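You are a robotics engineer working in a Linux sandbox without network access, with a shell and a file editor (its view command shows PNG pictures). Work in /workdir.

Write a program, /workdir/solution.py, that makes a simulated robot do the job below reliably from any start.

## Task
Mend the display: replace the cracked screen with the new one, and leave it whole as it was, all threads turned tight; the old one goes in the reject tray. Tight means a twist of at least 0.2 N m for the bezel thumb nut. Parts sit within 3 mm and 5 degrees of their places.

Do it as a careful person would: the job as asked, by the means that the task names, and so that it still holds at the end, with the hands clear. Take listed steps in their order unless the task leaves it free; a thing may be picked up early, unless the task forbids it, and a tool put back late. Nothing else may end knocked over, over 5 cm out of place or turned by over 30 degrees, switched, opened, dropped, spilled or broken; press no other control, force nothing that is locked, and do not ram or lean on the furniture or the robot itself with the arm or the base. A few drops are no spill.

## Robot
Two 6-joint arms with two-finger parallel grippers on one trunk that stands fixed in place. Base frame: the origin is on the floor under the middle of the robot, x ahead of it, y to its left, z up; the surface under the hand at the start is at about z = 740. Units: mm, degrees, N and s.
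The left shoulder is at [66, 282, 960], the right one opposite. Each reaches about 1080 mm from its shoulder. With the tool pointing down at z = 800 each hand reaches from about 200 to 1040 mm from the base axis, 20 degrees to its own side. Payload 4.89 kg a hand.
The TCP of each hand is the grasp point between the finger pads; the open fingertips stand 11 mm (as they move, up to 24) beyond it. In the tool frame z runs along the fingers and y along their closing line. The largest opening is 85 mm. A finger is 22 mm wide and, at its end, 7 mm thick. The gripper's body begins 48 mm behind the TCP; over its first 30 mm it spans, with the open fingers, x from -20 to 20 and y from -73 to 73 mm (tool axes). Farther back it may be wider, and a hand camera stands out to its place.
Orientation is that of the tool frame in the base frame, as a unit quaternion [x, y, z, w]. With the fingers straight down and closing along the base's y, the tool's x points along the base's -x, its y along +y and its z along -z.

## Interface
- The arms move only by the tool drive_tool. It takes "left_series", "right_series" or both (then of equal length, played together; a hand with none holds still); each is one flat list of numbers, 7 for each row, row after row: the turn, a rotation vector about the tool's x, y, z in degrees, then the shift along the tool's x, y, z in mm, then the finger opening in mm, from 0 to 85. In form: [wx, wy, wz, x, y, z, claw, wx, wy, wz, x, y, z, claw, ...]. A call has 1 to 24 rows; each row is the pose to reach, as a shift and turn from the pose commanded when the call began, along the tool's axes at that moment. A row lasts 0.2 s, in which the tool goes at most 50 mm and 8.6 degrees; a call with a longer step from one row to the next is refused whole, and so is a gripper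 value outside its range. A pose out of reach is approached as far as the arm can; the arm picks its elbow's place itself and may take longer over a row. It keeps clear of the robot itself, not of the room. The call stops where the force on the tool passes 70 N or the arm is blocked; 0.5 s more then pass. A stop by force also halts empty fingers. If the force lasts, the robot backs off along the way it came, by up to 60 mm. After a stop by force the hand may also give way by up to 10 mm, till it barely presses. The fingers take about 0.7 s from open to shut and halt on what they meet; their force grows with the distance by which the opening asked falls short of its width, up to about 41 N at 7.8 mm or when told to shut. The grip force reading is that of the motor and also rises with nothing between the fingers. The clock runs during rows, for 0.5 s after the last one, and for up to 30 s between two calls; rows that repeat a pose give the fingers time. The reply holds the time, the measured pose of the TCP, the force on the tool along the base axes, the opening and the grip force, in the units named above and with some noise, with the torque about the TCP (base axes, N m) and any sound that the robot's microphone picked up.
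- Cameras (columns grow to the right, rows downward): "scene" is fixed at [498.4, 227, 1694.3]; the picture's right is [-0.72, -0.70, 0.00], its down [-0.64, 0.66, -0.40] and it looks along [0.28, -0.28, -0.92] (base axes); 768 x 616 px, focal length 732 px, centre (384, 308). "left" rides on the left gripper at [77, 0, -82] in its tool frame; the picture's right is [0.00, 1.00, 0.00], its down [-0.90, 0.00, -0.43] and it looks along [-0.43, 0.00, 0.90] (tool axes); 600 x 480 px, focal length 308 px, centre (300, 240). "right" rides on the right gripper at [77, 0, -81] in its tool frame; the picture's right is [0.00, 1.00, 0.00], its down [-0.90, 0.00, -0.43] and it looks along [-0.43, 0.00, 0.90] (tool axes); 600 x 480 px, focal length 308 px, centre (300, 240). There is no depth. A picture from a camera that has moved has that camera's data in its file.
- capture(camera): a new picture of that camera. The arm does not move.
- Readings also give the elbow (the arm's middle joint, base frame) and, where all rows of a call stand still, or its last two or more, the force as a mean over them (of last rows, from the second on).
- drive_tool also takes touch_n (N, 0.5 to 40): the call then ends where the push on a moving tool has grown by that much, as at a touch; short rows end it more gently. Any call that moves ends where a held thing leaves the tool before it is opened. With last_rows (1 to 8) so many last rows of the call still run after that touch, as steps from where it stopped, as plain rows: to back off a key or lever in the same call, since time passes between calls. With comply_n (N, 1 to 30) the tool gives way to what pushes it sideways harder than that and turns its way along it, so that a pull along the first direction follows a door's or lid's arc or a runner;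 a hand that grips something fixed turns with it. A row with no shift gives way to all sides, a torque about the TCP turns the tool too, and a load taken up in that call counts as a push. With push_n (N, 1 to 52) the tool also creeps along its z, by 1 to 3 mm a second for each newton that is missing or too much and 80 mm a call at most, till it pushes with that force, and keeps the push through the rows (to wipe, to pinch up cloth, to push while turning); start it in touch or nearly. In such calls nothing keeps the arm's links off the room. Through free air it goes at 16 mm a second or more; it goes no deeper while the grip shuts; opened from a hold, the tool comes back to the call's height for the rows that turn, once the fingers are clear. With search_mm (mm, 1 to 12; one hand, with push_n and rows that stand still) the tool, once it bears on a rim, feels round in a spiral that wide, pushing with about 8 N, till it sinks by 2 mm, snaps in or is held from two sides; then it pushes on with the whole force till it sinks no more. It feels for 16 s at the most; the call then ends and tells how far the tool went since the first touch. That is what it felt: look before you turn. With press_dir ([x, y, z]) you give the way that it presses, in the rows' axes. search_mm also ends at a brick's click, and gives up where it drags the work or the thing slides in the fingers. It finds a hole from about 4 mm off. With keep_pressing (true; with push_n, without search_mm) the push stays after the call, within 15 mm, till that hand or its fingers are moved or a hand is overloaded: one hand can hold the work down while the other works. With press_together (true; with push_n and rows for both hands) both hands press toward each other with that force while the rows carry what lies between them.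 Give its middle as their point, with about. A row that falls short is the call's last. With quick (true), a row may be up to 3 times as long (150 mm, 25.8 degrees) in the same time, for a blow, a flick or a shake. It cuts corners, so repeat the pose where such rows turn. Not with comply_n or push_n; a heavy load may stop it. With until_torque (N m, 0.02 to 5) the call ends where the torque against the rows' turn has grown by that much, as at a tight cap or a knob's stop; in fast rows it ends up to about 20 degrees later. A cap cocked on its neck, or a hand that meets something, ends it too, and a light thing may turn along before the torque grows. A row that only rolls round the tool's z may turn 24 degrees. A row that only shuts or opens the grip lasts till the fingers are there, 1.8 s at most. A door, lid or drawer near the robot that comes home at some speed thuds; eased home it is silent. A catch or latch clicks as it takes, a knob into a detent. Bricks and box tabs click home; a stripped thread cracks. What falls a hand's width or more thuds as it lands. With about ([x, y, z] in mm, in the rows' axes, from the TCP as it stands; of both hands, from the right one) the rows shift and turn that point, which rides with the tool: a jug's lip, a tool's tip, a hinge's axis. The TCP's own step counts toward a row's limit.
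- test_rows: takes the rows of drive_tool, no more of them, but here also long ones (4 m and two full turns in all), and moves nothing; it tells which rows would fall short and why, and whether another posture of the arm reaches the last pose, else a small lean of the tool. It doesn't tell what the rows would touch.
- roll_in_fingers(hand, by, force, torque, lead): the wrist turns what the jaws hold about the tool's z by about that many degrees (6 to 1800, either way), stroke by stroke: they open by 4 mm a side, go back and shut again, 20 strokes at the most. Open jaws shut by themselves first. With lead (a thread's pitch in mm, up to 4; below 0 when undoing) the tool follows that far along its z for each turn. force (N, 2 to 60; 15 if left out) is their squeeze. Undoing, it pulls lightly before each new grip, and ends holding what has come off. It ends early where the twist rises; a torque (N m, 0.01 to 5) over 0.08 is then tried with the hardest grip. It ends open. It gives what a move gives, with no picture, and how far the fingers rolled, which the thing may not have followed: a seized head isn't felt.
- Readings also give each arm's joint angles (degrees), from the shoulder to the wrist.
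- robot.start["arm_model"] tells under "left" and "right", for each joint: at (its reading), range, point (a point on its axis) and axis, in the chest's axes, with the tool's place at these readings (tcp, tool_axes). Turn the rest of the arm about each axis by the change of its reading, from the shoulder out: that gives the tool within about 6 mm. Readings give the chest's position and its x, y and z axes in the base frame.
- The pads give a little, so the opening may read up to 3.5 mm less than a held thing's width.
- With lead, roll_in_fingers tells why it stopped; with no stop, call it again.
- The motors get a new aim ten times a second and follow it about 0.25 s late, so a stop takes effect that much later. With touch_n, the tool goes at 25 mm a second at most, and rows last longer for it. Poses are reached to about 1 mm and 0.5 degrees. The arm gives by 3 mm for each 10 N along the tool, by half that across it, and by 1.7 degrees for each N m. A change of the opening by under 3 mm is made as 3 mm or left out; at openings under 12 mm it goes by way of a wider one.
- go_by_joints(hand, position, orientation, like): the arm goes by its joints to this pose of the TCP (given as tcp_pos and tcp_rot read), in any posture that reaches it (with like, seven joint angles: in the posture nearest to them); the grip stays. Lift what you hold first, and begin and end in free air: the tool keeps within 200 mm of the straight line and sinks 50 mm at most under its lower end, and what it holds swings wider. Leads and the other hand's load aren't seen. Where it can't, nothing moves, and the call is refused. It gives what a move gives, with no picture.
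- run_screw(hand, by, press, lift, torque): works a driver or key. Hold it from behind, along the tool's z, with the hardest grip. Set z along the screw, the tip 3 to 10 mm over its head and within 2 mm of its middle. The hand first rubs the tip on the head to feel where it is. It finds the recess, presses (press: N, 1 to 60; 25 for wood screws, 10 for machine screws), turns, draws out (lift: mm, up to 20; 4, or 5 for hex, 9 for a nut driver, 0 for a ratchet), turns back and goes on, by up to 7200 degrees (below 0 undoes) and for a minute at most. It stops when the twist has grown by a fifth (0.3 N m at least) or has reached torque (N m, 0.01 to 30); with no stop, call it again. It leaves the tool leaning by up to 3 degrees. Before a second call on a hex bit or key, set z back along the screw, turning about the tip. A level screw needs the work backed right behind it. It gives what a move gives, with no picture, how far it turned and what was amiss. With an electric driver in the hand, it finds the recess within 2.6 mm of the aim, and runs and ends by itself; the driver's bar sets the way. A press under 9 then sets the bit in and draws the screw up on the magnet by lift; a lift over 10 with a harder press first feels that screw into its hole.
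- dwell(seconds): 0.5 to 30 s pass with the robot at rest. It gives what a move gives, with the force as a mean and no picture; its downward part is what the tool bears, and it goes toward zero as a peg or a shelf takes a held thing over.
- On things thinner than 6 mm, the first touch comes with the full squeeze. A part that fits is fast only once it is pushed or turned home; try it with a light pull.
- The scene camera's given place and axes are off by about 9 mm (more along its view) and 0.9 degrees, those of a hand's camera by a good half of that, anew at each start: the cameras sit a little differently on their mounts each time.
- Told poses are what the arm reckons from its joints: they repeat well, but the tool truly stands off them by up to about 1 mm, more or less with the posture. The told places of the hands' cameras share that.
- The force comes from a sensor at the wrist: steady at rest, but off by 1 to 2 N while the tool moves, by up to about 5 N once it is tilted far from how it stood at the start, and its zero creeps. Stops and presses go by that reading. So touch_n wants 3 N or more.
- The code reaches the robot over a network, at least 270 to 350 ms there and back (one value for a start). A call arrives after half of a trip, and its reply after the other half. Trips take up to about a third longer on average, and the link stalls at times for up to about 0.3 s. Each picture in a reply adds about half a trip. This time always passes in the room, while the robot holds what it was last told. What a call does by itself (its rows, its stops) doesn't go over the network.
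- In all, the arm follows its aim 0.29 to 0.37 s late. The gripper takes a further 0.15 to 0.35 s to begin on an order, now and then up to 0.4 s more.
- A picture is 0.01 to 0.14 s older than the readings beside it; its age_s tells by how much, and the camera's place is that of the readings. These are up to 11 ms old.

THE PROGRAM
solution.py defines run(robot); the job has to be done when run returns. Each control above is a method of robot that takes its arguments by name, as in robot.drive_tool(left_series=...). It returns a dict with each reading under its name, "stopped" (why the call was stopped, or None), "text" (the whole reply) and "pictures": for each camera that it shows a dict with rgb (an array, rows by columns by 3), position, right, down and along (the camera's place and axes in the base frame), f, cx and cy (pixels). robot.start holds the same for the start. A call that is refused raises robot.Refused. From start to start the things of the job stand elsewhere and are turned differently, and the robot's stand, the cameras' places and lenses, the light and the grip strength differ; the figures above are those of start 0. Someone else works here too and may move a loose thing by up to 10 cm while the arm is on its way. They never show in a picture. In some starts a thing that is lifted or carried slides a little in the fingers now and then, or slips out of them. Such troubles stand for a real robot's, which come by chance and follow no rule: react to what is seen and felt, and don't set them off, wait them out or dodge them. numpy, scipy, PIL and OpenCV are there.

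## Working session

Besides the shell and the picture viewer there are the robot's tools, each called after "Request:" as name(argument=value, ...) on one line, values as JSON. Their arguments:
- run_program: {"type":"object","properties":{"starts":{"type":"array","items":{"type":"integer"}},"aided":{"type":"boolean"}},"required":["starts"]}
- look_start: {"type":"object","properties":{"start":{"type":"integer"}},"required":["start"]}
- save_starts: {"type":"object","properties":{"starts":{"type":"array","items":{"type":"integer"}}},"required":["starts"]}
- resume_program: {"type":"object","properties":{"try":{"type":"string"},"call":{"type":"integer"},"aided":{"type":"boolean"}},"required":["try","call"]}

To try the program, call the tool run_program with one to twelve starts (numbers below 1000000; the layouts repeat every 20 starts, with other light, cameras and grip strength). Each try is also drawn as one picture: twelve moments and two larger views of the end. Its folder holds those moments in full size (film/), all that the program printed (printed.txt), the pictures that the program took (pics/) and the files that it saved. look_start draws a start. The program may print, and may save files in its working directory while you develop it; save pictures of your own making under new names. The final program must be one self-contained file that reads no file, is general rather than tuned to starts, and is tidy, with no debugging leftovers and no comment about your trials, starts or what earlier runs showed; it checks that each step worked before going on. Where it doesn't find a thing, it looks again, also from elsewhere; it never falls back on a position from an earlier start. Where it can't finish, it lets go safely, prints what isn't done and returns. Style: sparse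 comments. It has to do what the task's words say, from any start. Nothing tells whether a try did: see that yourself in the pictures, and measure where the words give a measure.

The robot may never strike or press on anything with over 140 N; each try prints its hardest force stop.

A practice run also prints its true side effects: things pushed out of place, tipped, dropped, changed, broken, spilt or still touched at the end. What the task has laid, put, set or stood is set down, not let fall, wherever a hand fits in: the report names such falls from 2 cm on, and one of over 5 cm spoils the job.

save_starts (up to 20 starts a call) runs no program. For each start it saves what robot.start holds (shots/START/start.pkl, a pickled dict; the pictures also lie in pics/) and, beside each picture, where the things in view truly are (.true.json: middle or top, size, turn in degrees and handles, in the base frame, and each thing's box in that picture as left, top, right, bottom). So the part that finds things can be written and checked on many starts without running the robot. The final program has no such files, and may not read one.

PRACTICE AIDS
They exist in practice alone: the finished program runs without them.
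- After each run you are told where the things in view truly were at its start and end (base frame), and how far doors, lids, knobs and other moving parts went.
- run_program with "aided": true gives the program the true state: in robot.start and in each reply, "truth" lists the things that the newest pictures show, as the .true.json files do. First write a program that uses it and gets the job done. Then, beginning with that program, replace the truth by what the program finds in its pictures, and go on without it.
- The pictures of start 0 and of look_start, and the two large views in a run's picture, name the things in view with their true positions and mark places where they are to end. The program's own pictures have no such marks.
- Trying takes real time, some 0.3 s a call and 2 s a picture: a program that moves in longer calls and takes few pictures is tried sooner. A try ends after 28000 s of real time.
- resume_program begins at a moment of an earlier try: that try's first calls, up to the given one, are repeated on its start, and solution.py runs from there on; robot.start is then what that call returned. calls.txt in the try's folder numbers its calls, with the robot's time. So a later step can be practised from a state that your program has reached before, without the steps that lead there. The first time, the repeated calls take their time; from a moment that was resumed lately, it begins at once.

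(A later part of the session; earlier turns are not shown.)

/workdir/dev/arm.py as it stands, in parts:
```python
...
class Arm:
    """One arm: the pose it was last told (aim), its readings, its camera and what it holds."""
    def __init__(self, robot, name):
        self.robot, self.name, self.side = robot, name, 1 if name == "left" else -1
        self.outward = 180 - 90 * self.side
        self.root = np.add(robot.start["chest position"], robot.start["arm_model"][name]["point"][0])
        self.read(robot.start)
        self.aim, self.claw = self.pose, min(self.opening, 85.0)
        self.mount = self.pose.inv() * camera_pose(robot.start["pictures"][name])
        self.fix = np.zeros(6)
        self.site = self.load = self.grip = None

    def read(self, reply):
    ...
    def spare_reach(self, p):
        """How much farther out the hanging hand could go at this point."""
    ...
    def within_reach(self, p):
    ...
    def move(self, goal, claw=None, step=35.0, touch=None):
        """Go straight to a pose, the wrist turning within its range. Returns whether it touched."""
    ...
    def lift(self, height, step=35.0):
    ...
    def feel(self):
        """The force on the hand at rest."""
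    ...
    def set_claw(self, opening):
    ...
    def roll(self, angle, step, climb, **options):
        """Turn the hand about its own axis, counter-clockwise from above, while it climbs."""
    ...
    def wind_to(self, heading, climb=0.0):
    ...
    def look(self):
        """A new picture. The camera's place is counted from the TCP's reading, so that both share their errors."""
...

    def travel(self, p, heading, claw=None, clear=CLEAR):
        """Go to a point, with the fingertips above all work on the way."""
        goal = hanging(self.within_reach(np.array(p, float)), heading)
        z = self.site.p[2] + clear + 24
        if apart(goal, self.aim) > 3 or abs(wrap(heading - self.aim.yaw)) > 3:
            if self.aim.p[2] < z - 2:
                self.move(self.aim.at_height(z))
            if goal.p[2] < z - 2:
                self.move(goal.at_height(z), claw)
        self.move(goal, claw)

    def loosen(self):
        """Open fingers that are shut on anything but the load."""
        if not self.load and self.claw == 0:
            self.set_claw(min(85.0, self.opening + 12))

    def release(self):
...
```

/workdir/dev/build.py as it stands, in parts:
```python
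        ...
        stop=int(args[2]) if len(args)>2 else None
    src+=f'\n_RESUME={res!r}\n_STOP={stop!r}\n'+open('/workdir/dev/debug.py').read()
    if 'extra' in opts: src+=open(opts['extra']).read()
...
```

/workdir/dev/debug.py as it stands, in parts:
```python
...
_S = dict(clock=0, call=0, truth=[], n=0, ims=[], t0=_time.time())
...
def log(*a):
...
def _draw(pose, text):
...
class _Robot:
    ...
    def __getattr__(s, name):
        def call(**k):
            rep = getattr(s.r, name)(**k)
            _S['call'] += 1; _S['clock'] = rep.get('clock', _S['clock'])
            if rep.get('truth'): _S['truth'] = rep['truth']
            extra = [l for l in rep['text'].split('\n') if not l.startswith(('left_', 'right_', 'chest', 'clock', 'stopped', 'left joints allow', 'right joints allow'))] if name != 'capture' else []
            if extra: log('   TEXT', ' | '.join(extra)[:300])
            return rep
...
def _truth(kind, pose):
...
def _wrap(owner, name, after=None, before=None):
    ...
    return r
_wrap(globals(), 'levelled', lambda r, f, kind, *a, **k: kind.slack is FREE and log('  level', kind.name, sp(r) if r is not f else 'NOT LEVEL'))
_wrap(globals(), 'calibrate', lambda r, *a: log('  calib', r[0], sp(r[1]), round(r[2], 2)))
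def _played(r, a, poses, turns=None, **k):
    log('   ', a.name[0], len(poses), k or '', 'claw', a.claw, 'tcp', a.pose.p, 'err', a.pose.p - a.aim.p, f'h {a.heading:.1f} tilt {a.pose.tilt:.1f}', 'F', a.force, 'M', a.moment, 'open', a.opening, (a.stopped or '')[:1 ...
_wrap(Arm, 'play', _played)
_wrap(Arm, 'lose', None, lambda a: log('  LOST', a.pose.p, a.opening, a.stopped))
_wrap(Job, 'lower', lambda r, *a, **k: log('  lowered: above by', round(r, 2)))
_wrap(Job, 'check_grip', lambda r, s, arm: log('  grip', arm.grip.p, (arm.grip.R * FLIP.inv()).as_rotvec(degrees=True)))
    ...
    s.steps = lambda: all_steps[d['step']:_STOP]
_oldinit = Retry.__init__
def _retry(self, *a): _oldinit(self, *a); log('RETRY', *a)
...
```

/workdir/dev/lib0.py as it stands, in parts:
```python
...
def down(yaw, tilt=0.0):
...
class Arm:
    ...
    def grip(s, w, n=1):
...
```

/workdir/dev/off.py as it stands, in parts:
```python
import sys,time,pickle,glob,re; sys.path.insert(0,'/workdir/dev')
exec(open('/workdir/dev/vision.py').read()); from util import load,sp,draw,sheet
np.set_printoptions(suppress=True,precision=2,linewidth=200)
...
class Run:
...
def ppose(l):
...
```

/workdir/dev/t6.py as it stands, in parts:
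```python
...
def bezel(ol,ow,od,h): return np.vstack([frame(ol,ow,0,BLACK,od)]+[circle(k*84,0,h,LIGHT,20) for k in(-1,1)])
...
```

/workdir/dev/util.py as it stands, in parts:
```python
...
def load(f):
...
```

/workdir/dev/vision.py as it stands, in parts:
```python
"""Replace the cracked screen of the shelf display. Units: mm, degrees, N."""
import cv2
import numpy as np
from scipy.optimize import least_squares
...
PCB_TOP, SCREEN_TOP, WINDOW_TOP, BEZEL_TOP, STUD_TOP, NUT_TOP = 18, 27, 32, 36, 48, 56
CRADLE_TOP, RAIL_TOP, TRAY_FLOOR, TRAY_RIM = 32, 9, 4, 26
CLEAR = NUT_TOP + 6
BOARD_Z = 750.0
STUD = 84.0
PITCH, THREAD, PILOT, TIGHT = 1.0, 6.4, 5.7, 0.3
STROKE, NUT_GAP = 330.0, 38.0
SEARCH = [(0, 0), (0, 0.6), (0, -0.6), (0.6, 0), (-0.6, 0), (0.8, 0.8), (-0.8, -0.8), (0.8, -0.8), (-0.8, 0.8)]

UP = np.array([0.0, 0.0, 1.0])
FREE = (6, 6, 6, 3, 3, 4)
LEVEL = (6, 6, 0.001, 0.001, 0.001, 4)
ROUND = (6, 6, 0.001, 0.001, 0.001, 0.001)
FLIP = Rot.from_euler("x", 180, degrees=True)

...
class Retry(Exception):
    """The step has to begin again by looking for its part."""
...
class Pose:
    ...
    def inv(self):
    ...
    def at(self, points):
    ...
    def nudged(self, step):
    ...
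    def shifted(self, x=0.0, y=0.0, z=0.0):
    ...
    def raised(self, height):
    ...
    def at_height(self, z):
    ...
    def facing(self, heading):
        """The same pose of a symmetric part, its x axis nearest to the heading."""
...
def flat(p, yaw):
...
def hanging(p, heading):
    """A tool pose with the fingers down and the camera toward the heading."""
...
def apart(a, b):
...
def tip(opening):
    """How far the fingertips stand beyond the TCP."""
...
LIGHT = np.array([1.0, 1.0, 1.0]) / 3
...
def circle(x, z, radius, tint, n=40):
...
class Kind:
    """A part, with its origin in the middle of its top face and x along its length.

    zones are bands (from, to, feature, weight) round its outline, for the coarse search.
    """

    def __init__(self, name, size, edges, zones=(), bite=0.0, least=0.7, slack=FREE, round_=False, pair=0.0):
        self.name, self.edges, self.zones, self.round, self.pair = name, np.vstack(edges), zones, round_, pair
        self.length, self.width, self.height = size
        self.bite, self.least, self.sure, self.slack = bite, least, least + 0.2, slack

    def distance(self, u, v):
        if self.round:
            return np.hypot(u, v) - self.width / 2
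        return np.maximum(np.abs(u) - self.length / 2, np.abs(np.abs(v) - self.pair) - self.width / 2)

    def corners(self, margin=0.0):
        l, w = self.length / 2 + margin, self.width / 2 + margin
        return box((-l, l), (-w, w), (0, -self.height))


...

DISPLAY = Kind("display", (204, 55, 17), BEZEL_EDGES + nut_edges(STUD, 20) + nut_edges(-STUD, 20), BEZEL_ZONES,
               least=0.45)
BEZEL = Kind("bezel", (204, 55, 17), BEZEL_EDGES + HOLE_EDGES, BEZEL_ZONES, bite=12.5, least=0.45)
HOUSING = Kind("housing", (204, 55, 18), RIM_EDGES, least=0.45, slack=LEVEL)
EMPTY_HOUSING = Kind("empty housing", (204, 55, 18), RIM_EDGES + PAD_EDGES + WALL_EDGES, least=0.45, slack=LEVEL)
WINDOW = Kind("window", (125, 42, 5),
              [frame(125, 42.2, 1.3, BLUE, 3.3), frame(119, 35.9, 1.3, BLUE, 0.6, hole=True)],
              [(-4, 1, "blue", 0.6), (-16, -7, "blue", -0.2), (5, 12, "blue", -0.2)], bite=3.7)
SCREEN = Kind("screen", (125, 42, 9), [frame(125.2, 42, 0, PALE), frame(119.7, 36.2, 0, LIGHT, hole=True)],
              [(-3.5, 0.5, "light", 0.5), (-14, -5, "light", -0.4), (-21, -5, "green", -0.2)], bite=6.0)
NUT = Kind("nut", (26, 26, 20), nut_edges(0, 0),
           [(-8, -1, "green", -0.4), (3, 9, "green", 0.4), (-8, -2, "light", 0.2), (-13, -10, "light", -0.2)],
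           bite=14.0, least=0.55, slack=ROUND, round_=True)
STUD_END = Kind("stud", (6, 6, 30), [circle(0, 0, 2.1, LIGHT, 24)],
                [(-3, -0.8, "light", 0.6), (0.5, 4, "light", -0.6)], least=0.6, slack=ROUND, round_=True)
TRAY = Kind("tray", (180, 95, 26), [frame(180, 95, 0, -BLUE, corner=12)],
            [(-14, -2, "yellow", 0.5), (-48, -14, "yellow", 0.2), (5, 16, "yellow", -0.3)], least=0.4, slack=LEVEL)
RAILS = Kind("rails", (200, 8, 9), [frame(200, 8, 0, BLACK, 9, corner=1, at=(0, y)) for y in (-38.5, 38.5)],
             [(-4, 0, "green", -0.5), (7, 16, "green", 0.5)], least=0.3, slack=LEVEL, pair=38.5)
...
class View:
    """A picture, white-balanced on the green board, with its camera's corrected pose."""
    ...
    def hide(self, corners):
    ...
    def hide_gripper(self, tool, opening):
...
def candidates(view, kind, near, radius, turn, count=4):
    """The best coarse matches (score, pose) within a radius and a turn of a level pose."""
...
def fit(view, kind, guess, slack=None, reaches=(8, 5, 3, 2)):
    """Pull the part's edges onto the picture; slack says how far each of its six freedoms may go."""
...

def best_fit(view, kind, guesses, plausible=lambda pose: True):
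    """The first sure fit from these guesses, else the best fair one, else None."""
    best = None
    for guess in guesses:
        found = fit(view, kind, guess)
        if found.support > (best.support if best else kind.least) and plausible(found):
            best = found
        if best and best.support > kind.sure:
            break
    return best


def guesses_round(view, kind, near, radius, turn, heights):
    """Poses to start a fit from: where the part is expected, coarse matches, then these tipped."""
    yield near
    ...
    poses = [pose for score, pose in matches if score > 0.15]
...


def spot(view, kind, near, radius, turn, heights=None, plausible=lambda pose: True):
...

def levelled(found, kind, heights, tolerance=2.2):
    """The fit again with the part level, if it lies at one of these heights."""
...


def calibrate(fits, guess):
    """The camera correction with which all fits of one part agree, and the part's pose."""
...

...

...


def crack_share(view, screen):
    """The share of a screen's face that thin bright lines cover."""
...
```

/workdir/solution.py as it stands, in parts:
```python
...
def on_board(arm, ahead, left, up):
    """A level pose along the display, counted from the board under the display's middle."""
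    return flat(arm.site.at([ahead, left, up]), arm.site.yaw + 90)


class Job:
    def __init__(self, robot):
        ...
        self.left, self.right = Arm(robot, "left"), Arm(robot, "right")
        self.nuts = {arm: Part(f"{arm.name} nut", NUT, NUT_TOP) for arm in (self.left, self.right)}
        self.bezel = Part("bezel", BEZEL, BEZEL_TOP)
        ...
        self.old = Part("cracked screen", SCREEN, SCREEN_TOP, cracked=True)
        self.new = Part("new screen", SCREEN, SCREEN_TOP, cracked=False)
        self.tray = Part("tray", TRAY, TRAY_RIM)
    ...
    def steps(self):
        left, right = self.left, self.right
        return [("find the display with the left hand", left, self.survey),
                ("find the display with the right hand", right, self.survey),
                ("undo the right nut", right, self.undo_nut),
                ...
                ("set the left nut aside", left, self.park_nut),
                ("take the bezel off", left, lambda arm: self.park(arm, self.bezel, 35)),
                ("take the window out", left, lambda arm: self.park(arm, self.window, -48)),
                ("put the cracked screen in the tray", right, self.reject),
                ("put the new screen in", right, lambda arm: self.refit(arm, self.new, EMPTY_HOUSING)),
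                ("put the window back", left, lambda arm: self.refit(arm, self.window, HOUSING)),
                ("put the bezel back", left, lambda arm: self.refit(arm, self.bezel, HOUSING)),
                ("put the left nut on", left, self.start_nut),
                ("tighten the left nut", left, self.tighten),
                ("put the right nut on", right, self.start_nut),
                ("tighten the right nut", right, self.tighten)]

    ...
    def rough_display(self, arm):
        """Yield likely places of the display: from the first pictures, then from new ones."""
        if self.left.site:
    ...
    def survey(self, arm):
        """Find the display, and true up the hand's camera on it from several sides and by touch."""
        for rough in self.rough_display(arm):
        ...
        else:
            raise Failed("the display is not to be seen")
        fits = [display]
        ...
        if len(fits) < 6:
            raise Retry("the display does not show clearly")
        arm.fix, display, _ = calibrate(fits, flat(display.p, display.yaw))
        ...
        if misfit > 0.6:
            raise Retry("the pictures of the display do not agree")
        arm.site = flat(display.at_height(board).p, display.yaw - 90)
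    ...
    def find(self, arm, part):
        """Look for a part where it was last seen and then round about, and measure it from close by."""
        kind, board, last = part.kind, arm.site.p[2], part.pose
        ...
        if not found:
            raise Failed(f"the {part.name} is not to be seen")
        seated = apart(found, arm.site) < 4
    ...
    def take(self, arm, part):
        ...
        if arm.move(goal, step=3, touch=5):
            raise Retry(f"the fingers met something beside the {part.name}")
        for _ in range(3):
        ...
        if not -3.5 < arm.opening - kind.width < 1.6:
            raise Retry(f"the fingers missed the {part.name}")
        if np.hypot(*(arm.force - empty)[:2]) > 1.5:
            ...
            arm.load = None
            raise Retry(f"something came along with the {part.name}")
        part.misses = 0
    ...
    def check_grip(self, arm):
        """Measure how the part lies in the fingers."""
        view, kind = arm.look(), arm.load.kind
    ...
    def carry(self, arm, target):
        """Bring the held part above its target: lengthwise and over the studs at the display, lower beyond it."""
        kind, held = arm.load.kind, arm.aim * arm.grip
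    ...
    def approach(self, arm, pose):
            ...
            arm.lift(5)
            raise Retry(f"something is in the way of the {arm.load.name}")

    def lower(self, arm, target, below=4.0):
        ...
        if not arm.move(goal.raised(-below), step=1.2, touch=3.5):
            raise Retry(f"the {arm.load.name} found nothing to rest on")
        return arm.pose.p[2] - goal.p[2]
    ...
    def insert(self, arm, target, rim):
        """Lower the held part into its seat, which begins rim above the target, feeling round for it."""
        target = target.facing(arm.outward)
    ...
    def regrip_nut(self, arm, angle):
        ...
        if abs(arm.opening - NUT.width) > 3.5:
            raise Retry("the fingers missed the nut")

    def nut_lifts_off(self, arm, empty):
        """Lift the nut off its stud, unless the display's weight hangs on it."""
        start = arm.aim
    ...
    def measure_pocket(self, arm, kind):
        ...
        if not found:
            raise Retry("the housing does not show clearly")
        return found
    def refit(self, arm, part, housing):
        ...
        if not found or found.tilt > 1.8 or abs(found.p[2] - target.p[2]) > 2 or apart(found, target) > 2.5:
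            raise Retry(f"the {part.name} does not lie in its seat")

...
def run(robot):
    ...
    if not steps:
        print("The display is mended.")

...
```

```bash
cd /workdir; cat > dev/job.py <<'EOF'


# ---------------------------------------------------------------- the job

class Part:
    """A part: its height in the display, where it was last known to be, and where it may be put down."""

    def __init__(self, name, kind, seat=None, cracked=None):
        self.name, self.kind, self.seat, self.cracked = name, kind, seat, cracked
        self.pose = self.home = self.target = None
        self.misses, self.gap = 0, 0.0


def on_board(arm, ahead, left, up):
    """A level pose along the display, counted from the board under the display's middle."""
    return flat(arm.site.at([ahead, left, up]), arm.site.yaw + 90)


def next_offset(tried):
    """The offset at which a part most likely goes in, given those at which it did not."""
    grid = np.stack(np.mgrid[-30:31, -30:31], -1) / 10
    chance = np.exp(-np.linalg.norm(grid, axis=2) / 0.45)
    for offset in tried:
        chance *= 1 - 0.85 * np.exp(-(np.linalg.norm(grid - offset, axis=2) / 0.6) ** 4)
    return grid.reshape(-1, 2)[cv2.GaussianBlur(chance, (0, 0), 3).argmax()]


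class Job:
    def __init__(self, robot):
        self.robot = robot
        self.left, self.right = Arm(robot, "left"), Arm(robot, "right")
        self.nuts = {arm: Part(f"{arm.name} nut", NUT, NUT_TOP) for arm in (self.left, self.right)}
        self.bezel = Part("bezel", BEZEL, BEZEL_TOP)
        self.window = Part("window", WINDOW, WINDOW_TOP)
        self.old = Part("cracked screen", SCREEN, SCREEN_TOP, cracked=True)
        self.new = Part("new screen", SCREEN, SCREEN_TOP, cracked=False)
        self.tray = Part("tray", TRAY)
        self.rails = Part("rails", RAILS)
        self.busy = None

    def steps(self):
        left, right = self.left, self.right
        return [("find the display with the left hand", self.survey, left),
                ("find the display with the right hand", self.survey, right),
                ("take the right nut off", self.remove_nut, right),
                ("take the left nut off", self.remove_nut, left),
                ("take the bezel off", self.park, left, self.bezel, 35),
                ("take the window out", self.park, left, self.window, -48),
                ("put the cracked screen in the tray", self.reject, right),
                ("put the new screen in", self.refit, right, self.new, EMPTY_HOUSING),
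                ("put the window back", self.refit, left, self.window, HOUSING),
                ("put the bezel back", self.refit, left, self.bezel, HOUSING),
                ("screw the left nut on", self.screw_on, left),
                ("screw the right nut on", self.screw_on, right),
                ("turn the right nut snug", self.tighten, right, SNUG),
                ("tighten the left nut", self.tighten, left, TIGHT),
                ("tighten the right nut", self.tighten, right, TIGHT),
                ("check the left nut", self.tighten, left, TIGHT)]

    # ---- finding things

    def rough_display(self, arm):
        """Yield likely places of the display: from the first pictures, then from new ones."""
        if self.left.site:
            yield on_board(self.left, 0, 0, BEZEL_TOP)
        middle = flat((750, 0, BOARD_Z + BEZEL_TOP), 90)
        views = {name: View(picture) for name, picture in self.robot.start["pictures"].items()}
        for hand in (self.left, self.right):
            views[hand.name].hide_gripper(views[hand.name].told * hand.mount.inv(), 85)
        found = [candidates(view, DISPLAY, middle, 300, 45, 1)[0] for view in views.values()]
        yield from (pose for score, pose in sorted(found, key=lambda c: -c[0]) if score > 0.35)
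        for x, y in ((750, 50), (650, 200), (850, 200), (650, -50)):
            arm.move(hanging(arm.within_reach(np.array([x, y * arm.side, BOARD_Z + 280])), 180), 85)
            yield candidates(arm.look(), DISPLAY, middle, 300, 90, 1)[0][1].facing(90)

    def survey(self, arm):
        """Find the display, and true up the hand's camera on it from several sides and by touch."""
        for rough in self.rough_display(arm):
            arm.move(hanging(arm.within_reach(rough.p + UP * 130), arm.outward), 85)
            display = spot(arm.look(), DISPLAY, rough, 70, 20)
            if display:
                break
        else:
            raise Retry("the display is not to be seen")
        fits = [display]
        for turn, ahead, out, height in ((180, 0, 0, 75), (90, 35, -50, 85), (90, 35, 60, 85), (0, 0, 65, 110),
                                         (0, -55, 10, 90), (0, 0, 0, 70)):
            p = display.p + [ahead, out * arm.side, height]
            arm.move(hanging(arm.within_reach(p), arm.outward + turn * arm.side))
            fits.append(spot(arm.look(), DISPLAY, display, 25, 6))
        fits = [found for found in fits if found and found.tilt < 3]
        if len(fits) < 6:
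            raise Retry("the display does not show clearly")
        arm.fix, display, _ = calibrate(fits, flat(display.p, display.yaw))
        arm.lift(10)
        board = arm.probe(display.at([arm.side * STUD, 0, NUT_TOP - BEZEL_TOP]), 14) - NUT_TOP
        arm.fix, display, misfit = calibrate(fits, display.at_height(board + BEZEL_TOP))
        if misfit > 0.6:
            raise Retry("the pictures of the display do not agree")
        arm.site = flat(display.at_height(board).p, display.yaw - 90)
        self.nuts[arm].pose = on_board(arm, 0, STUD * arm.side, NUT_TOP)
        self.nuts[arm].home = on_board(arm, -80, STUD * arm.side, NUT.height)
        if arm is self.left:
            for part in (self.bezel, self.window, self.old):
                part.pose = on_board(arm, 0, 0, part.seat)
            self.new.pose = on_board(arm, -60, -260, RAIL_TOP + SCREEN.height)
            self.tray.pose = on_board(arm, 70, -250, TRAY_RIM)
            self.rails.pose = flat(arm.site.at([50, 250, RAIL_TOP]), arm.site.yaw)

    @staticmethod
    def look_at(arm, p, height, heading=None):
        arm.travel(p + UP * height, heading or arm.outward, None if arm.load else 85)
        return arm.look()

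    def view_display(self, arm):
        return self.look_at(arm, arm.site.at([0, 8 * arm.side, 0]), CLEAR)

    def close_look(self, arm, part, pose):
        kind = part.kind
        heading = arm.outward if kind is RAILS else self.heading(arm, part, pose)
        aside = flat(pose.p, heading).at([-55 * kind.round, 0, 0])
        height = max(arm.site.p[2] + CLEAR - pose.p[2], 60) + 50 * (kind in (TRAY, RAILS))
        return self.look_at(arm, aside, height, heading)

    def find(self, arm, part):
        """Look for a part where it was last seen and then round about, and measure it from close by."""
        kind, last = part.kind, part.pose
        lowest = arm.site.p[2] + kind.height
        others = [nut.pose for nut in self.nuts.values() if kind is NUT and nut is not part]

        def plausible(pose):
            if part.cracked is not None and (crack_share(pose.view, pose) > 0.025) != part.cracked:
                return False
            return pose.tilt < 40 and -14 < pose.p[2] - lowest < 55 and all(apart(pose, p) > 15 for p in others)

        def search(view, near, radius, turn):
            if arm.load:
                view.hide((arm.pose * arm.grip).at(arm.load.kind.corners(2)))
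            return spot(view, kind, near, radius, turn, [lowest + z for z in kind.levels], plausible)

        found = search(arm.look() if arm.load else self.close_look(arm, part, last), last, 20, 12)
        for dx, dy in ((0, 0), (-70, 80), (70, 80), (70, -80), (-70, -80), (0, -160), (0, 160), (-150, 0), (150, 0)):
            if found:
                break
            p = last.at_height(lowest).p + [dx, dy, 0]
            rough = search(self.look_at(arm, p, 170), flat(p, last.yaw), 150, 90)
            found = rough and search(self.close_look(arm, part, rough), rough, 20, 12)
        if not found:
            raise Retry(f"the {part.name} is not to be seen")
        seated = apart(found, arm.site) < 4 or self.on_stud(arm, found)
        heights = [arm.site.p[2] + part.seat + part.gap] if seated else [lowest + z for z in kind.rests]
        part.pose = levelled(found, kind, heights)
        return part.pose

    @staticmethod
    def on_stud(arm, pose):
        return apart(pose, on_board(arm, 0, STUD * arm.side, 0)) < 3.5

    @staticmethod
    def heading(arm, part, pose):
        if part.kind.round:
            return arm.outward + arm.side * (0, 0, 90, 45, 135)[part.misses % 5]
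        heading = pose.facing(arm.outward).yaw
        return heading if 40 < heading < 320 else (heading + 180) % 360

    # ---- handling things

    def take(self, arm, part):
        if not arm.load:
            self.find(arm, part)
            self.grasp(arm, part)

    def grasp(self, arm, part):
        kind = part.kind
        heading = self.heading(arm, part, part.pose)
        found = flat(part.pose.p, heading) if kind.round else part.pose.facing(heading)
        goal = found * Pose([self.grip_place(arm, part, found), 0, tip(kind.width) - kind.bite], FLIP)
        part.misses += 1
        above = goal.shifted(z=-kind.bite - 8)
        arm.travel(above.p, heading, kind.width + 14)
        if found.tilt > 1:
            arm.move(above)
        if arm.move(goal, step=3, touch=5):
            raise Retry(f"the fingers met something beside the {part.name}")
        for _ in range(3):
            if abs(goal.p[2] - arm.pose.p[2]) > 0.5:
                arm.lift(0.7 * (goal.p[2] - arm.pose.p[2]))
        empty = arm.feel()
        arm.set_claw(0)
        if not -3.5 < arm.opening - kind.width < 1.6:
            raise Retry(f"the fingers missed the {part.name}")
        if np.hypot(*(arm.force - empty)[:2]) > 1.5:
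            arm.move(Pose(arm.pose.p, arm.aim.R).at_height(arm.aim.p[2]))
        start = arm.aim
        arm.load, arm.grip = part, Pose((arm.pose.inv() * found).p * [1, 0, 1], FLIP)
        arm.lift(8, step=2.5)
        if arm.feel()[2] < empty[2] - 2.2:
            arm.move(start, step=2.5, touch=5)
            arm.load = None
            raise Retry(f"something came along with the {part.name}")
        part.misses = 0

    @staticmethod
    def grip_place(arm, part, found):
        """Where along its length to take a part: elsewhere after misses, and so that its seat is in reach."""
        if part.kind.round:
            return 0.0
        uphill = 1 if found.R.apply([1, 0, 0])[2] >= 0 else -1
        usual = next((d for d in range(0, 28, 2) if arm.spare_reach(arm.site.at([0, d * arm.side, 90])) > 12), 28)
        return (usual, usual, 26 * uphill, -26 * uphill, 42 * uphill, -42 * uphill)[part.misses % 6]

    @staticmethod
    def check_grip(arm):
        """Measure how the part lies in the fingers."""
        view, kind = arm.look(), arm.load.kind
        expected = arm.pose * arm.grip
        pivot = arm.pose.shifted(z=tip(kind.width) - kind.bite / 2)
        slides = sorted(((x, turn) for x in range(-12, 13, 4) for turn in range(-16, 17, 4)), key=np.linalg.norm)
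        guesses = (pivot.nudged([x, 0, 0, 0, turn, 0]) * pivot.inv() * expected for x, turn in slides)
        found = best_fit(view, kind, guesses, slack=LEVEL if kind.round else HELD, least=0.5)
        if not found or kind.round and apart(found, expected) < 2.2:
            return
        if expected.tilt < 1:
            found = levelled(found, kind, [expected.p[2]], 1.5, 0.8)
        arm.grip = arm.pose.inv() * found

    def carry(self, arm, target):
        """Bring the held part above its target: lengthwise and over the studs at the display, lower beyond it."""
        kind, held = arm.load.kind, arm.aim * arm.grip

        def height(pose):
            ahead, left, _ = np.abs(arm.site.inv().at(pose.p))
            near = ahead < 45 + kind.width / 2 and left < 120 + kind.length / 2
            return arm.site.p[2] + (STUD_TOP if near else TRAY_RIM) + 8 + kind.height

        way = [target]
        if not kind.round and min(apart(pose, arm.site) for pose in (held, target)) < 30 < apart(held, target):
            way.insert(0, on_board(arm, 0, arm.side * (115 + kind.length / 2), 0).facing(target.yaw))
        rise = max(height(held), height(way[0]) - 25) - held.at(kind.corners())[:, 2].min() - kind.height
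        if rise > 1:
            arm.lift(rise, step=20)
        self.check_grip(arm)
        held = arm.aim * arm.grip
        if held.tilt > 2:
            arm.move(flat(held.p, held.yaw) * arm.grip.inv())
        for pose in way:
            if arm.move(pose.at_height(height(pose)) * arm.grip.inv(), step=10, touch=6):
                arm.lift(10)
                raise Retry(f"something is in the way of the {arm.load.name}")
            self.check_grip(arm)

    @staticmethod
    def lower(arm, target, above, below):
        """Lower the held part till it bears, slowly near the target. Returns how far above it the part is then."""
        goal = target * arm.grip.inv()
        if not arm.move(goal.raised(above), step=4, touch=4) and not arm.move(goal.raised(-below), step=1.2, touch=3.5):
            raise Retry(f"the {arm.load.name} found nothing to rest on")
        return arm.pose.p[2] - goal.p[2]

    def set_down(self, arm, target):
        target = target.facing(arm.outward)
        self.carry(arm, target)
        if self.lower(arm, target, 5, 20) > 10:
            raise Retry(f"something is in the way of the {arm.load.name}")
        arm.release()

    def insert(self, arm, target, rim):
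        """Lower the held part into its seat, which begins rim above the target, feeling round for it."""
        part, target = arm.load, target.facing(arm.outward)
        self.carry(arm, target)
        tried = []
        for _ in range(12):
            goal = Pose(target.p + [*next_offset(tried), 0], target.R)
            if tried:
                arm.move(goal.raised(rim + 3) * arm.grip.inv())
            if self.lower(arm, goal, rim + 2, 4) < 2:
                return
            tried.append(((arm.pose * arm.grip).p - target.p)[:2])
            arm.lift(4)
            self.check_grip(arm)
        self.set_down(arm, part.home)
        raise Retry(f"the {part.name} does not go in")

    # ---- the flat parts

    def park(self, arm, part, ahead):
        if not part.home:
            rails = self.find(arm, self.rails).facing(0)
            part.home = flat(rails.at([ahead, 0, part.kind.height]), rails.yaw + 90)
        self.take(arm, part)
        self.set_down(arm, part.home)

    def rejected(self, arm):
        tray = self.find(arm, self.tray)
        corners = tray.inv().at(self.find(arm, self.old).at(SCREEN.corners()))
        return (np.abs(corners[:, :2]) < [TRAY.length / 2, TRAY.width / 2]).all() and corners[:, 2].max() < 2

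    def reject(self, arm):
        if not arm.load:
            if self.rejected(arm):
                return
            self.grasp(arm, self.old)
        self.carry(arm, self.tray.pose.facing(arm.outward))
        self.set_down(arm, self.find(arm, self.tray).raised(TRAY_FLOOR + SCREEN.height - TRAY_RIM))
        if not self.rejected(arm):
            raise Retry("the cracked screen does not lie in the tray")

    def refit(self, arm, part, housing):
        if not arm.load:
            near = on_board(arm, 0, 0, PCB_TOP)
            found = best_fit(self.view_display(arm), housing, [near.shifted(x) for x in (0, 2, -2)])
            if found:
                part.target = found.raised(part.seat - PCB_TOP)
            elif not part.target:
                raise Retry("the housing does not show clearly")
            self.find(arm, part)
            part.home = part.home or flat(part.pose.p, part.pose.yaw)
            self.grasp(arm, part)
        self.insert(arm, part.target, 16 if part is self.bezel else CRADLE_TOP - part.seat + part.kind.height)
        arm.release()
        if not lies_at(self.view_display(arm), part.kind, part.target):
            raise Retry(f"the {part.name} does not lie in its seat")

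    # ---- the nuts

    def reach_nut(self, arm):
        """Put the open fingers round the nut on its stud."""
        nut = self.nuts[arm]
        top = nut.pose.at_height(arm.site.p[2] + NUT_TOP + nut.gap)
        arm.travel(top.p + UP * (tip(NUT.width) + 8), arm.outward, NUT_GAP)
        if arm.move(arm.aim.raised(-8 - NUT.bite), step=3, touch=5):
            raise Retry(f"the fingers met something beside the {nut.name}")

    @staticmethod
    def regrip_nut(arm, angle):
        """Take the nut anew with the wrist wound back. Returns the twist that the open hand reads."""
        if arm.claw != NUT_GAP:
            arm.set_claw(NUT_GAP)
        arm.wind_to(arm.mid_heading + angle)
        idle = arm.moment[2]
        arm.set_claw(0)
        if abs(arm.opening - NUT.width) > 3.5:
            raise Retry("the fingers missed the nut")
        return idle

    def measure_gap(self, arm):
        """Let go of the nut and feel how far it stands above its old height."""
        nut = self.nuts[arm]
        arm.set_claw(NUT_GAP)
        arm.lift(NUT.bite + 12)
        seat = nut.pose.at_height(arm.site.p[2] + NUT_TOP)
        nut.gap = arm.probe(seat.raised(nut.gap).p, 8) - seat.p[2]
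        return nut.gap

    def undo_nut(self, arm):
        nut = self.nuts[arm]
        self.reach_nut(arm)
        empty = arm.feel()[2]
        for _ in range(12):
            self.regrip_nut(arm, -STROKE / 2)
            gap = min(nut.gap + PITCH * STROKE / 360, THREAD)
            arm.roll(STROKE, 23.6, gap - nut.gap)
            nut.gap = gap
            if gap == THREAD and self.nut_lifts_off(arm, empty):
                arm.load, arm.grip = nut, Pose([0, 0, tip(NUT.width) - NUT.bite], FLIP)
                return
        raise Retry(f"the {nut.name} does not come off")

    @staticmethod
    def nut_lifts_off(arm, empty):
        """Lift the nut off its stud, unless the display's weight hangs on it."""
        start = arm.aim
        for height in (3.5, PILOT + 3):
            arm.move(start.raised(height), step=1.5)
            if arm.feel()[2] < empty - 1.7:
                arm.move(start, step=1.5)
                return False
        return True

    def remove_nut(self, arm):
        nut = self.nuts[arm]
        if not arm.load:
            if self.on_stud(arm, self.find(arm, nut)):
                self.undo_nut(arm)
            else:
                self.grasp(arm, nut)
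        self.set_down(arm, nut.home)

    def start_nut(self, arm):
        """Set the nut on its stud. It stays in the fingers."""
        nut = self.nuts[arm]
        if not arm.load:
            near = on_board(arm, 0, arm.side * STUD, STUD_TOP)
            guesses = [near.shifted(x, y) for x in (0, 1.5, -1.5) for y in (0, 1.5, -1.5)]
            stud = best_fit(self.view_display(arm), STUD_END, guesses, lambda pose: apart(pose, near) < 4)
            nut.target = (stud or near).raised(NUT.height - PILOT)
            if self.on_stud(arm, self.find(arm, nut)):
                return self.reach_nut(arm)
            self.grasp(arm, nut)
        self.insert(arm, nut.target, PILOT)
        arm.load, nut.pose, nut.gap = None, arm.pose * arm.grip, THREAD

    def screw_on(self, arm):
        """Run the nut down till it nearly bears. One nut tightened alone would tip the bezel."""
        nut = self.nuts[arm]
        self.start_nut(arm)
        for _ in range(5):
            angle, jammed = (0.88 * nut.gap - 0.1) / PITCH * 360, False
            while angle > 1 and not jammed:
                self.regrip_nut(arm, STROKE / 2)
                stroke = min(angle, STROKE)
                arm.roll(-stroke, 23.6, -PITCH * stroke / 360, until_torque=0.2)
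                nut.gap -= PITCH * stroke / 360
                angle, jammed = angle - stroke, arm.stopped
            if abs(self.measure_gap(arm)) < 0.5 or -1.5 < nut.gap < 0:
                return
            if jammed and nut.gap > 1.5:
                self.undo_nut(arm)
                break
            self.reach_nut(arm)
        raise Retry(f"the {nut.name} does not run down")

    def tighten(self, arm, torque):
        """Turn the nut on in small steps, till the hand feels the torque or slips at well over the one asked for."""
        nut = self.nuts[arm]
        self.reach_nut(arm)
        idle = self.regrip_nut(arm, STROKE / 2)
        twists = []
        for _ in range(int(STROKE / 5)):
            arm.roll(-5, 5, 0)
            twists.append(arm.moment[2] - idle)
            if twists[-1] >= torque or max(twists) > ENOUGH and np.argmax(twists) < len(twists) - 14:
                break
        gap = self.measure_gap(arm)
        if max(twists) < min(torque, ENOUGH):
            raise Retry(f"the {nut.name} does not get tight")
        if not -1.5 < gap < 0.8:
            raise Retry(f"the {nut.name} is not at its old height")

    # ---- running

    @staticmethod
    def retire(arm):
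        if arm.site:
            arm.travel(arm.site.at([-170, 330 * arm.side, 200]), 180, 85)

    def attempt(self, step, arm, *args):
        for _ in range(TRIES):
            try:
                if self.busy and self.busy is not arm:
                    self.retire(self.busy)
                self.busy = arm
                arm.loosen()
                return step(arm, *args)
            except Retry as why:
                print(f"Setback: {why}.")
        raise Failed

    def let_go(self):
        """Put down what is held, and take the hand clear."""
        arm = self.busy
        with suppress(Retry):
            if arm.load and arm.load.home:
                self.set_down(arm, arm.load.home)
        with suppress(Retry):
            if arm.load:
                arm.move(arm.aim.raised(-120), step=2, touch=3.5)
                arm.release()
        with suppress(Retry):
            arm.loosen()
            self.retire(arm)


def run(robot):
    job = Job(robot)
    steps = job.steps()
    try:
        while steps:
            job.attempt(*steps[0][1:])
            steps.pop(0)
    except (Failed, robot.Refused) as why:
        print(f"Giving up. {why}")
    job.let_go()
    print(f"Not done: {'; '.join(step[0] for step in steps)}." if steps else "The display is mended.")
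EOF
python - <<'EOF'
s=open('/workdir/dev/vision.py').read()
def rep(a,b,c=1):
    global s
    assert s.count(a)>=1,a
    s=s.replace(a,b)
rep('import cv2\n','from contextlib import suppress\n\nimport cv2\n')
rep('CLEAR = NUT_TOP + 6\n','TABLE, CLEAR = -10, NUT_TOP + 30\n')
rep('PITCH, THREAD, PILOT, TIGHT = 1.0, 6.4, 5.7, 0.3\n','PITCH, THREAD, PILOT = 1.0, 6.4, 5.7\nSNUG, ENOUGH, TIGHT = 0.11, 0.26, 0.33\n')
rep(s[s.index('SEARCH = '):s.index('\nUP = ')],'TRIES = 10\n')
rep('ROUND = (6, 6, 0.001, 0.001, 0.001, 0.001)\n','HELD = (6, 6, 6, 0.001, 4, 4)\nUPRIGHT = (6, 6, 6, 0.001, 0.001, 0.001)\n')
rep('''bite=0.0, least=0.7, slack=FREE, round_=False, pair=0.0):''','''bite=0.0, least=0.6, slack=FREE, round_=False, pair=0.0,
                 levels=(0,), rests=(0,)):''')
rep('''        self.bite, self.least, self.sure, self.slack = bite, least, least + 0.2, slack
''','''        self.bite, self.least, self.slack, self.levels, self.rests = bite, least, slack, levels, rests
''')
rep('''    zones are bands (from, to, feature, weight) round its outline, for the coarse search.
''','''    zones are bands (from, to, feature, weight) round its outline, for the coarse search at the given levels;
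    rests are the heights of what it may lie flat on.
''')
rep('''DISPLAY = Kind(''','''LYING = {"levels": (0, 12, 25, 38), "rests": (0, TABLE, TRAY_FLOOR, RAIL_TOP)}

DISPLAY = Kind(''')
rep('bite=12.5, least=0.45)','bite=12.5, least=0.45, **LYING)')
rep('(5, 12, "blue", -0.2)], bite=3.7)','(5, 12, "blue", -0.2)], bite=3.7, **LYING)')
rep('(-21, -5, "green", -0.2)], bite=6.0)','(-21, -5, "green", -0.2)], bite=6.0, **LYING)')
rep('bite=14.0, least=0.55, slack=ROUND, round_=True)','bite=14.0, least=0.55, slack=UPRIGHT, round_=True,\n           levels=(0, TABLE, BEZEL_TOP), rests=(0, TABLE, WINDOW_TOP, BEZEL_TOP))')
rep('''[circle(0, 0, 2.1, LIGHT, 24)],
                [(-3, -0.8, "light", 0.6), (0.5, 4, "light", -0.6)], least=0.6, slack=ROUND, round_=True)''','''[circle(0, 0, 2.1, LIGHT, 24)], least=0.7, slack=LEVEL, round_=True)''')
rep(s[s.index('def best_fit'):s.index('def guesses_round')],'''def best_fit(view, kind, guesses, plausible=lambda pose: True, slack=None, least=None):
    """The first sure fit from these guesses, else the best fair one, else None."""
    best = None
    for guess in guesses:
        found = fit(view, kind, guess, slack)
        if found.support > (best.support if best else least or kind.least) and plausible(found):
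            best = found
        if best and best.support > kind.least + 0.28:
            break
    return best


''')
rep(s[s.index('def levelled'):s.index('def calibrate')],'''def levelled(found, kind, heights, rise=2.2, tilt=1.8):
    """The fit again with the part level, if it lies at one of these heights."""
    z = min(heights, key=lambda z: abs(z - found.p[2]))
    if kind.slack is LEVEL or found.tilt > tilt or abs(z - found.p[2]) > rise * (1 + kind.round):
        return found
    camera = found.view.camera.p
    p = camera + (found.p - camera) * (z - camera[2]) / (found.p[2] - camera[2])
    level = fit(found.view, kind, flat(p, found.yaw), LEVEL, (5, 3, 2))
    return level if level.support > found.support - 0.3 else found


def lies_at(view, kind, target):
    """Whether a level part at the target explains the picture about as well as any pose near it."""
    level = fit(view, kind, target, LEVEL, (5, 3, 2))
    free = max(fit(view, kind, target.nudged([0, 0, abs(turn), 0, turn, 0])).support for turn in (0, 3, -3))
    return apart(level, target) < 2.5 and level.support > max(0.5, free - 0.25)


''')
open('/workdir/dev/vision.py','w').write(s)

s=open('/workdir/dev/arm.py').read()
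rep(s[s.index('    def travel'):s.index('    def loosen')],'''    def travel(self, p, heading, claw=None):
        """Go to a point, with the fingertips above all work on the way."""
        goal = hanging(self.within_reach(np.array(p, float)), heading)
        z = self.site.p[2] + CLEAR
        if self.aim.p[2] < z - 2:
            self.move(self.aim.at_height(z))
        if goal.p[2] < z - 2:
            self.move(goal.at_height(z), claw)
        self.move(goal, claw)

    def probe(self, p, span):
        """The height of the top near a point, felt with shut fingers."""
        touching = hanging(p + UP * tip(0), self.outward)
        self.move(touching.at_height(self.aim.p[2]), 0)
        if not self.move(touching.raised(-span), step=2, touch=4):
            raise Retry("the fingers did not feel the nut")
        self.lift(-1)
        top = self.pose.p[2] - tip(0)
        self.lift(12)
        return top

''')
open('/workdir/dev/arm.py','w').write(s)
EOF
cat > dev/t12.py <<'EOF'
exec(open('/workdir/dev/off.py').read())
for st in (0,1,2,3,9):
    R=Run(f'runs/010_start{st}'); pocket=None; done=False
    for i,(c,l) in enumerate(R.log):
        if 'housing #' in l: pocket=ppose(l)
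        if 'start_nut' in l: break
        if 'lowered' in l and pocket and float(l.split()[-1])<2: done=True
        if done and re.search('spot (screen|window|bezel) #',l):
            done=False; kind,seat={'screen':(SCREEN,27),'window':(WINDOW,32),'bezel':(BEZEL,36)}[l.split()[3]]
            v=R.view(c); target=pocket.raised(seat-18)
            level = fit(v, kind, target, LEVEL, (5, 3, 2))
            fr=[fit(v, kind, target.nudged([0, 0, abs(turn), 0, turn, 0])).support for turn in (0,3,-3)]
            wrong=[fit(v,kind,target.nudged([0,0,-2.5,0,t,0]),LEVEL,(5,3,2)).support for t in (2.3,-2.3)]
            print(st,c,kind.name,lies_at(v,kind,target),round(level.support,2),np.array(fr),'d',level.p-target.p,'wrong',np.array(wrong))
EOF
python dev/t12.py
```

```text
0 228 screen True 1.0 [1.   1.   0.77] d [-0.26  0.3   0.  ] wrong [0.5  0.86]
0 254 window True 0.97 [0.88 0.91 0.88] d [ 0.36 -0.54 -0.  ] wrong [0.77 0.33]
0 279 window True 0.98 [1. 1. 1.] d [ 0.07 -0.1  -0.  ] wrong [0.78 0.41]
0 304 bezel True 0.8 [0.86 0.85 0.86] d [ 0.5  -0.35  0.  ] wrong [0.55 0.43]
1 221 screen True 1.0 [1.   1.   0.77] d [0.17 0.02 0.  ] wrong [0.59 0.8 ]
1 253 window True 1.0 [1. 1. 1.] d [-0.66  0.03  0.  ] wrong [0.72 0.5 ]
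1 278 bezel True 0.65 [0.71 0.55 0.7 ] d [ 0.75 -0.11  0.  ] wrong [0.45 0.37]
2 217 screen True 1.0 [1.   1.   0.72] d [0.49 0.79 0.  ] wrong [0.5  0.75]
2 244 window True 1.0 [0.96 0.97 0.96] d [-0.04 -0.3   0.  ] wrong [0.72 0.34]
2 269 bezel True 0.79 [0.82 0.77 0.83] d [0.29 0.04 0.  ] wrong [0.55 0.42]
3 220 screen True 0.99 [0.99 0.99 0.68] d [-0.06  0.1   0.  ] wrong [0.58 0.77]
3 257 window True 1.0 [1. 1. 1.] d [0.45 0.3  0.  ] wrong [0.75 0.53]
3 282 bezel True 0.79 [0.81 0.62 0.8 ] d [ 0.47 -0.2   0.  ] wrong [0.55 0.5 ]
9 250 screen True 1.0 [1. 1. 1.] d [-0.1   0.66  0.  ] wrong [0.53 0.83]
9 276 window True 1.0 [1. 1. 1.] d [-0.12  0.27  0.  ] wrong [0.71 0.5 ]
9 301 bezel True 0.75 [0.75 0.6  0.75] d [0.09 0.15 0.  ] wrong [0.46 0.45]
```

```bash
cd /workdir; python - <<'EOF'
def rep(a,b):
    global s
    assert s.count(a)>=1,a
    s=s.replace(a,b)
s=open('/workdir/dev/vision.py').read(); rep('free - 0.25','free - 0.12'); open('/workdir/dev/vision.py','w').write(s)
s=open('/workdir/dev/debug.py').read()
rep(s[s.index("_wrap(Job, 'lower'"):s.index("_oldinit =")],'''def _swrap(name, after):
    _wrap(Job, name, after); setattr(Job, name, staticmethod(getattr(Job, name)))
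_swrap('lower', lambda r, *a, **k: log('  lowered: above by', round(r, 2)))
_swrap('check_grip', lambda r, arm: log('  grip', arm.grip.p, (arm.grip.R * FLIP.inv()).as_rotvec(degrees=True)))
_wrap(Job, 'measure_gap', lambda r, s, arm: log('  gap', arm.name, round(r, 2)))
_wrap(globals(), 'lies_at', lambda r, view, kind, t: (log('  lies_at', kind.name, r, _truth(kind, t)), _draw(fit(view, kind, t), f'lies {r}')))
def _step(s, step, arm, *a):
    log('STEP', arm.name, step.__name__, *[getattr(x, 'name', x) for x in a])
    _save(s)
_wrap(Job, 'attempt', None, _step)
def _plain(o):
    if isinstance(o, Pose): return ('pose', o.p, o.R.as_quat())
    if isinstance(o, Part): return ('part', o.name)
    return o
def _parts(s): return [*s.nuts.values(), s.bezel, s.window, s.old, s.new, s.tray, s.rails]
def _save(s):
    _S['step'] = _S.get('step', -1) + 1
    d = dict(call=_S['call'], step=_S['step'], busy=s.busy and s.busy.name,
             parts={p.name: {k: _plain(getattr(p, k)) for k in ('pose', 'home', 'target', 'gap')} for p in _parts(s)},
             arms={a.name: {k: _plain(getattr(a, k)) for k in ('aim', 'claw', 'mount', 'fix', 'site', 'load', 'grip')} for a in (s.left, s.right)})
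    _pk.dump(d, open(f"state_{_S['step']:02d}.pkl", 'wb')); log('STATE', _S['step'])
def _restore(s, d):
    un = lambda o: o if not isinstance(o, tuple) else Pose(o[1], Rot.from_quat(o[2])) if o[0] == 'pose' else [p for p in _parts(s) if p.name == o[1]][0]
    for p in _parts(s):
        for k, v in d['parts'][p.name].items(): setattr(p, k, un(v))
    for a in (s.left, s.right):
        for k, v in d['arms'][a.name].items(): setattr(a, k, un(v))
    s.busy = d['busy'] and getattr(s, d['busy'])
    _S['step'] = d['step'] - 1; _S['call'] = d['call']
    all_steps = s.steps()
    s.steps = lambda: all_steps[d['step']:_STOP]
''')
rep("kind.slack is FREE and log","kind.slack is not LEVEL and log")
rep("'right joints allow'))]","'right joints allow')) and 'joints allow' not in l]")
rep("(a.stopped or '')[:110]","(a.stopped or '')[:160]")
open('/workdir/dev/debug.py','w').write(s)
EOF
cat > dev/sum.sh <<'EOF'
#!/bin/bash
# sum.sh run_dirs... : one-line-per-step summary
for d in "$@"; do echo "== $d"; grep -E "RETRY|LOST|STEP|lowered|gap |Traceback|Error|TEXT|DROP" $d/log.txt | sed -E 's/  */ /g; s/lowered: above by/v/; s/^\[([0-9]+) [0-9]+s\] (RETRY|LOST|DROP)/<\1> \2/; s/^\[[0-9]+ [0-9]+s\] //; s/STEP (l|r)(eft|ight) /| \1./; s/gap (left|right)/g/; s/\.survey//; s/remove_nut/off/; s/ (empty )?housing//; s/tighten [0-9.]+/t/' | cut -c1-100 | tr '\n' ' '; echo; done
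EOF
chmod +x dev/sum.sh; python dev/build.py debug; python -m pyflakes solution.py 2>/dev/null | head
```

```text
(no output)
```

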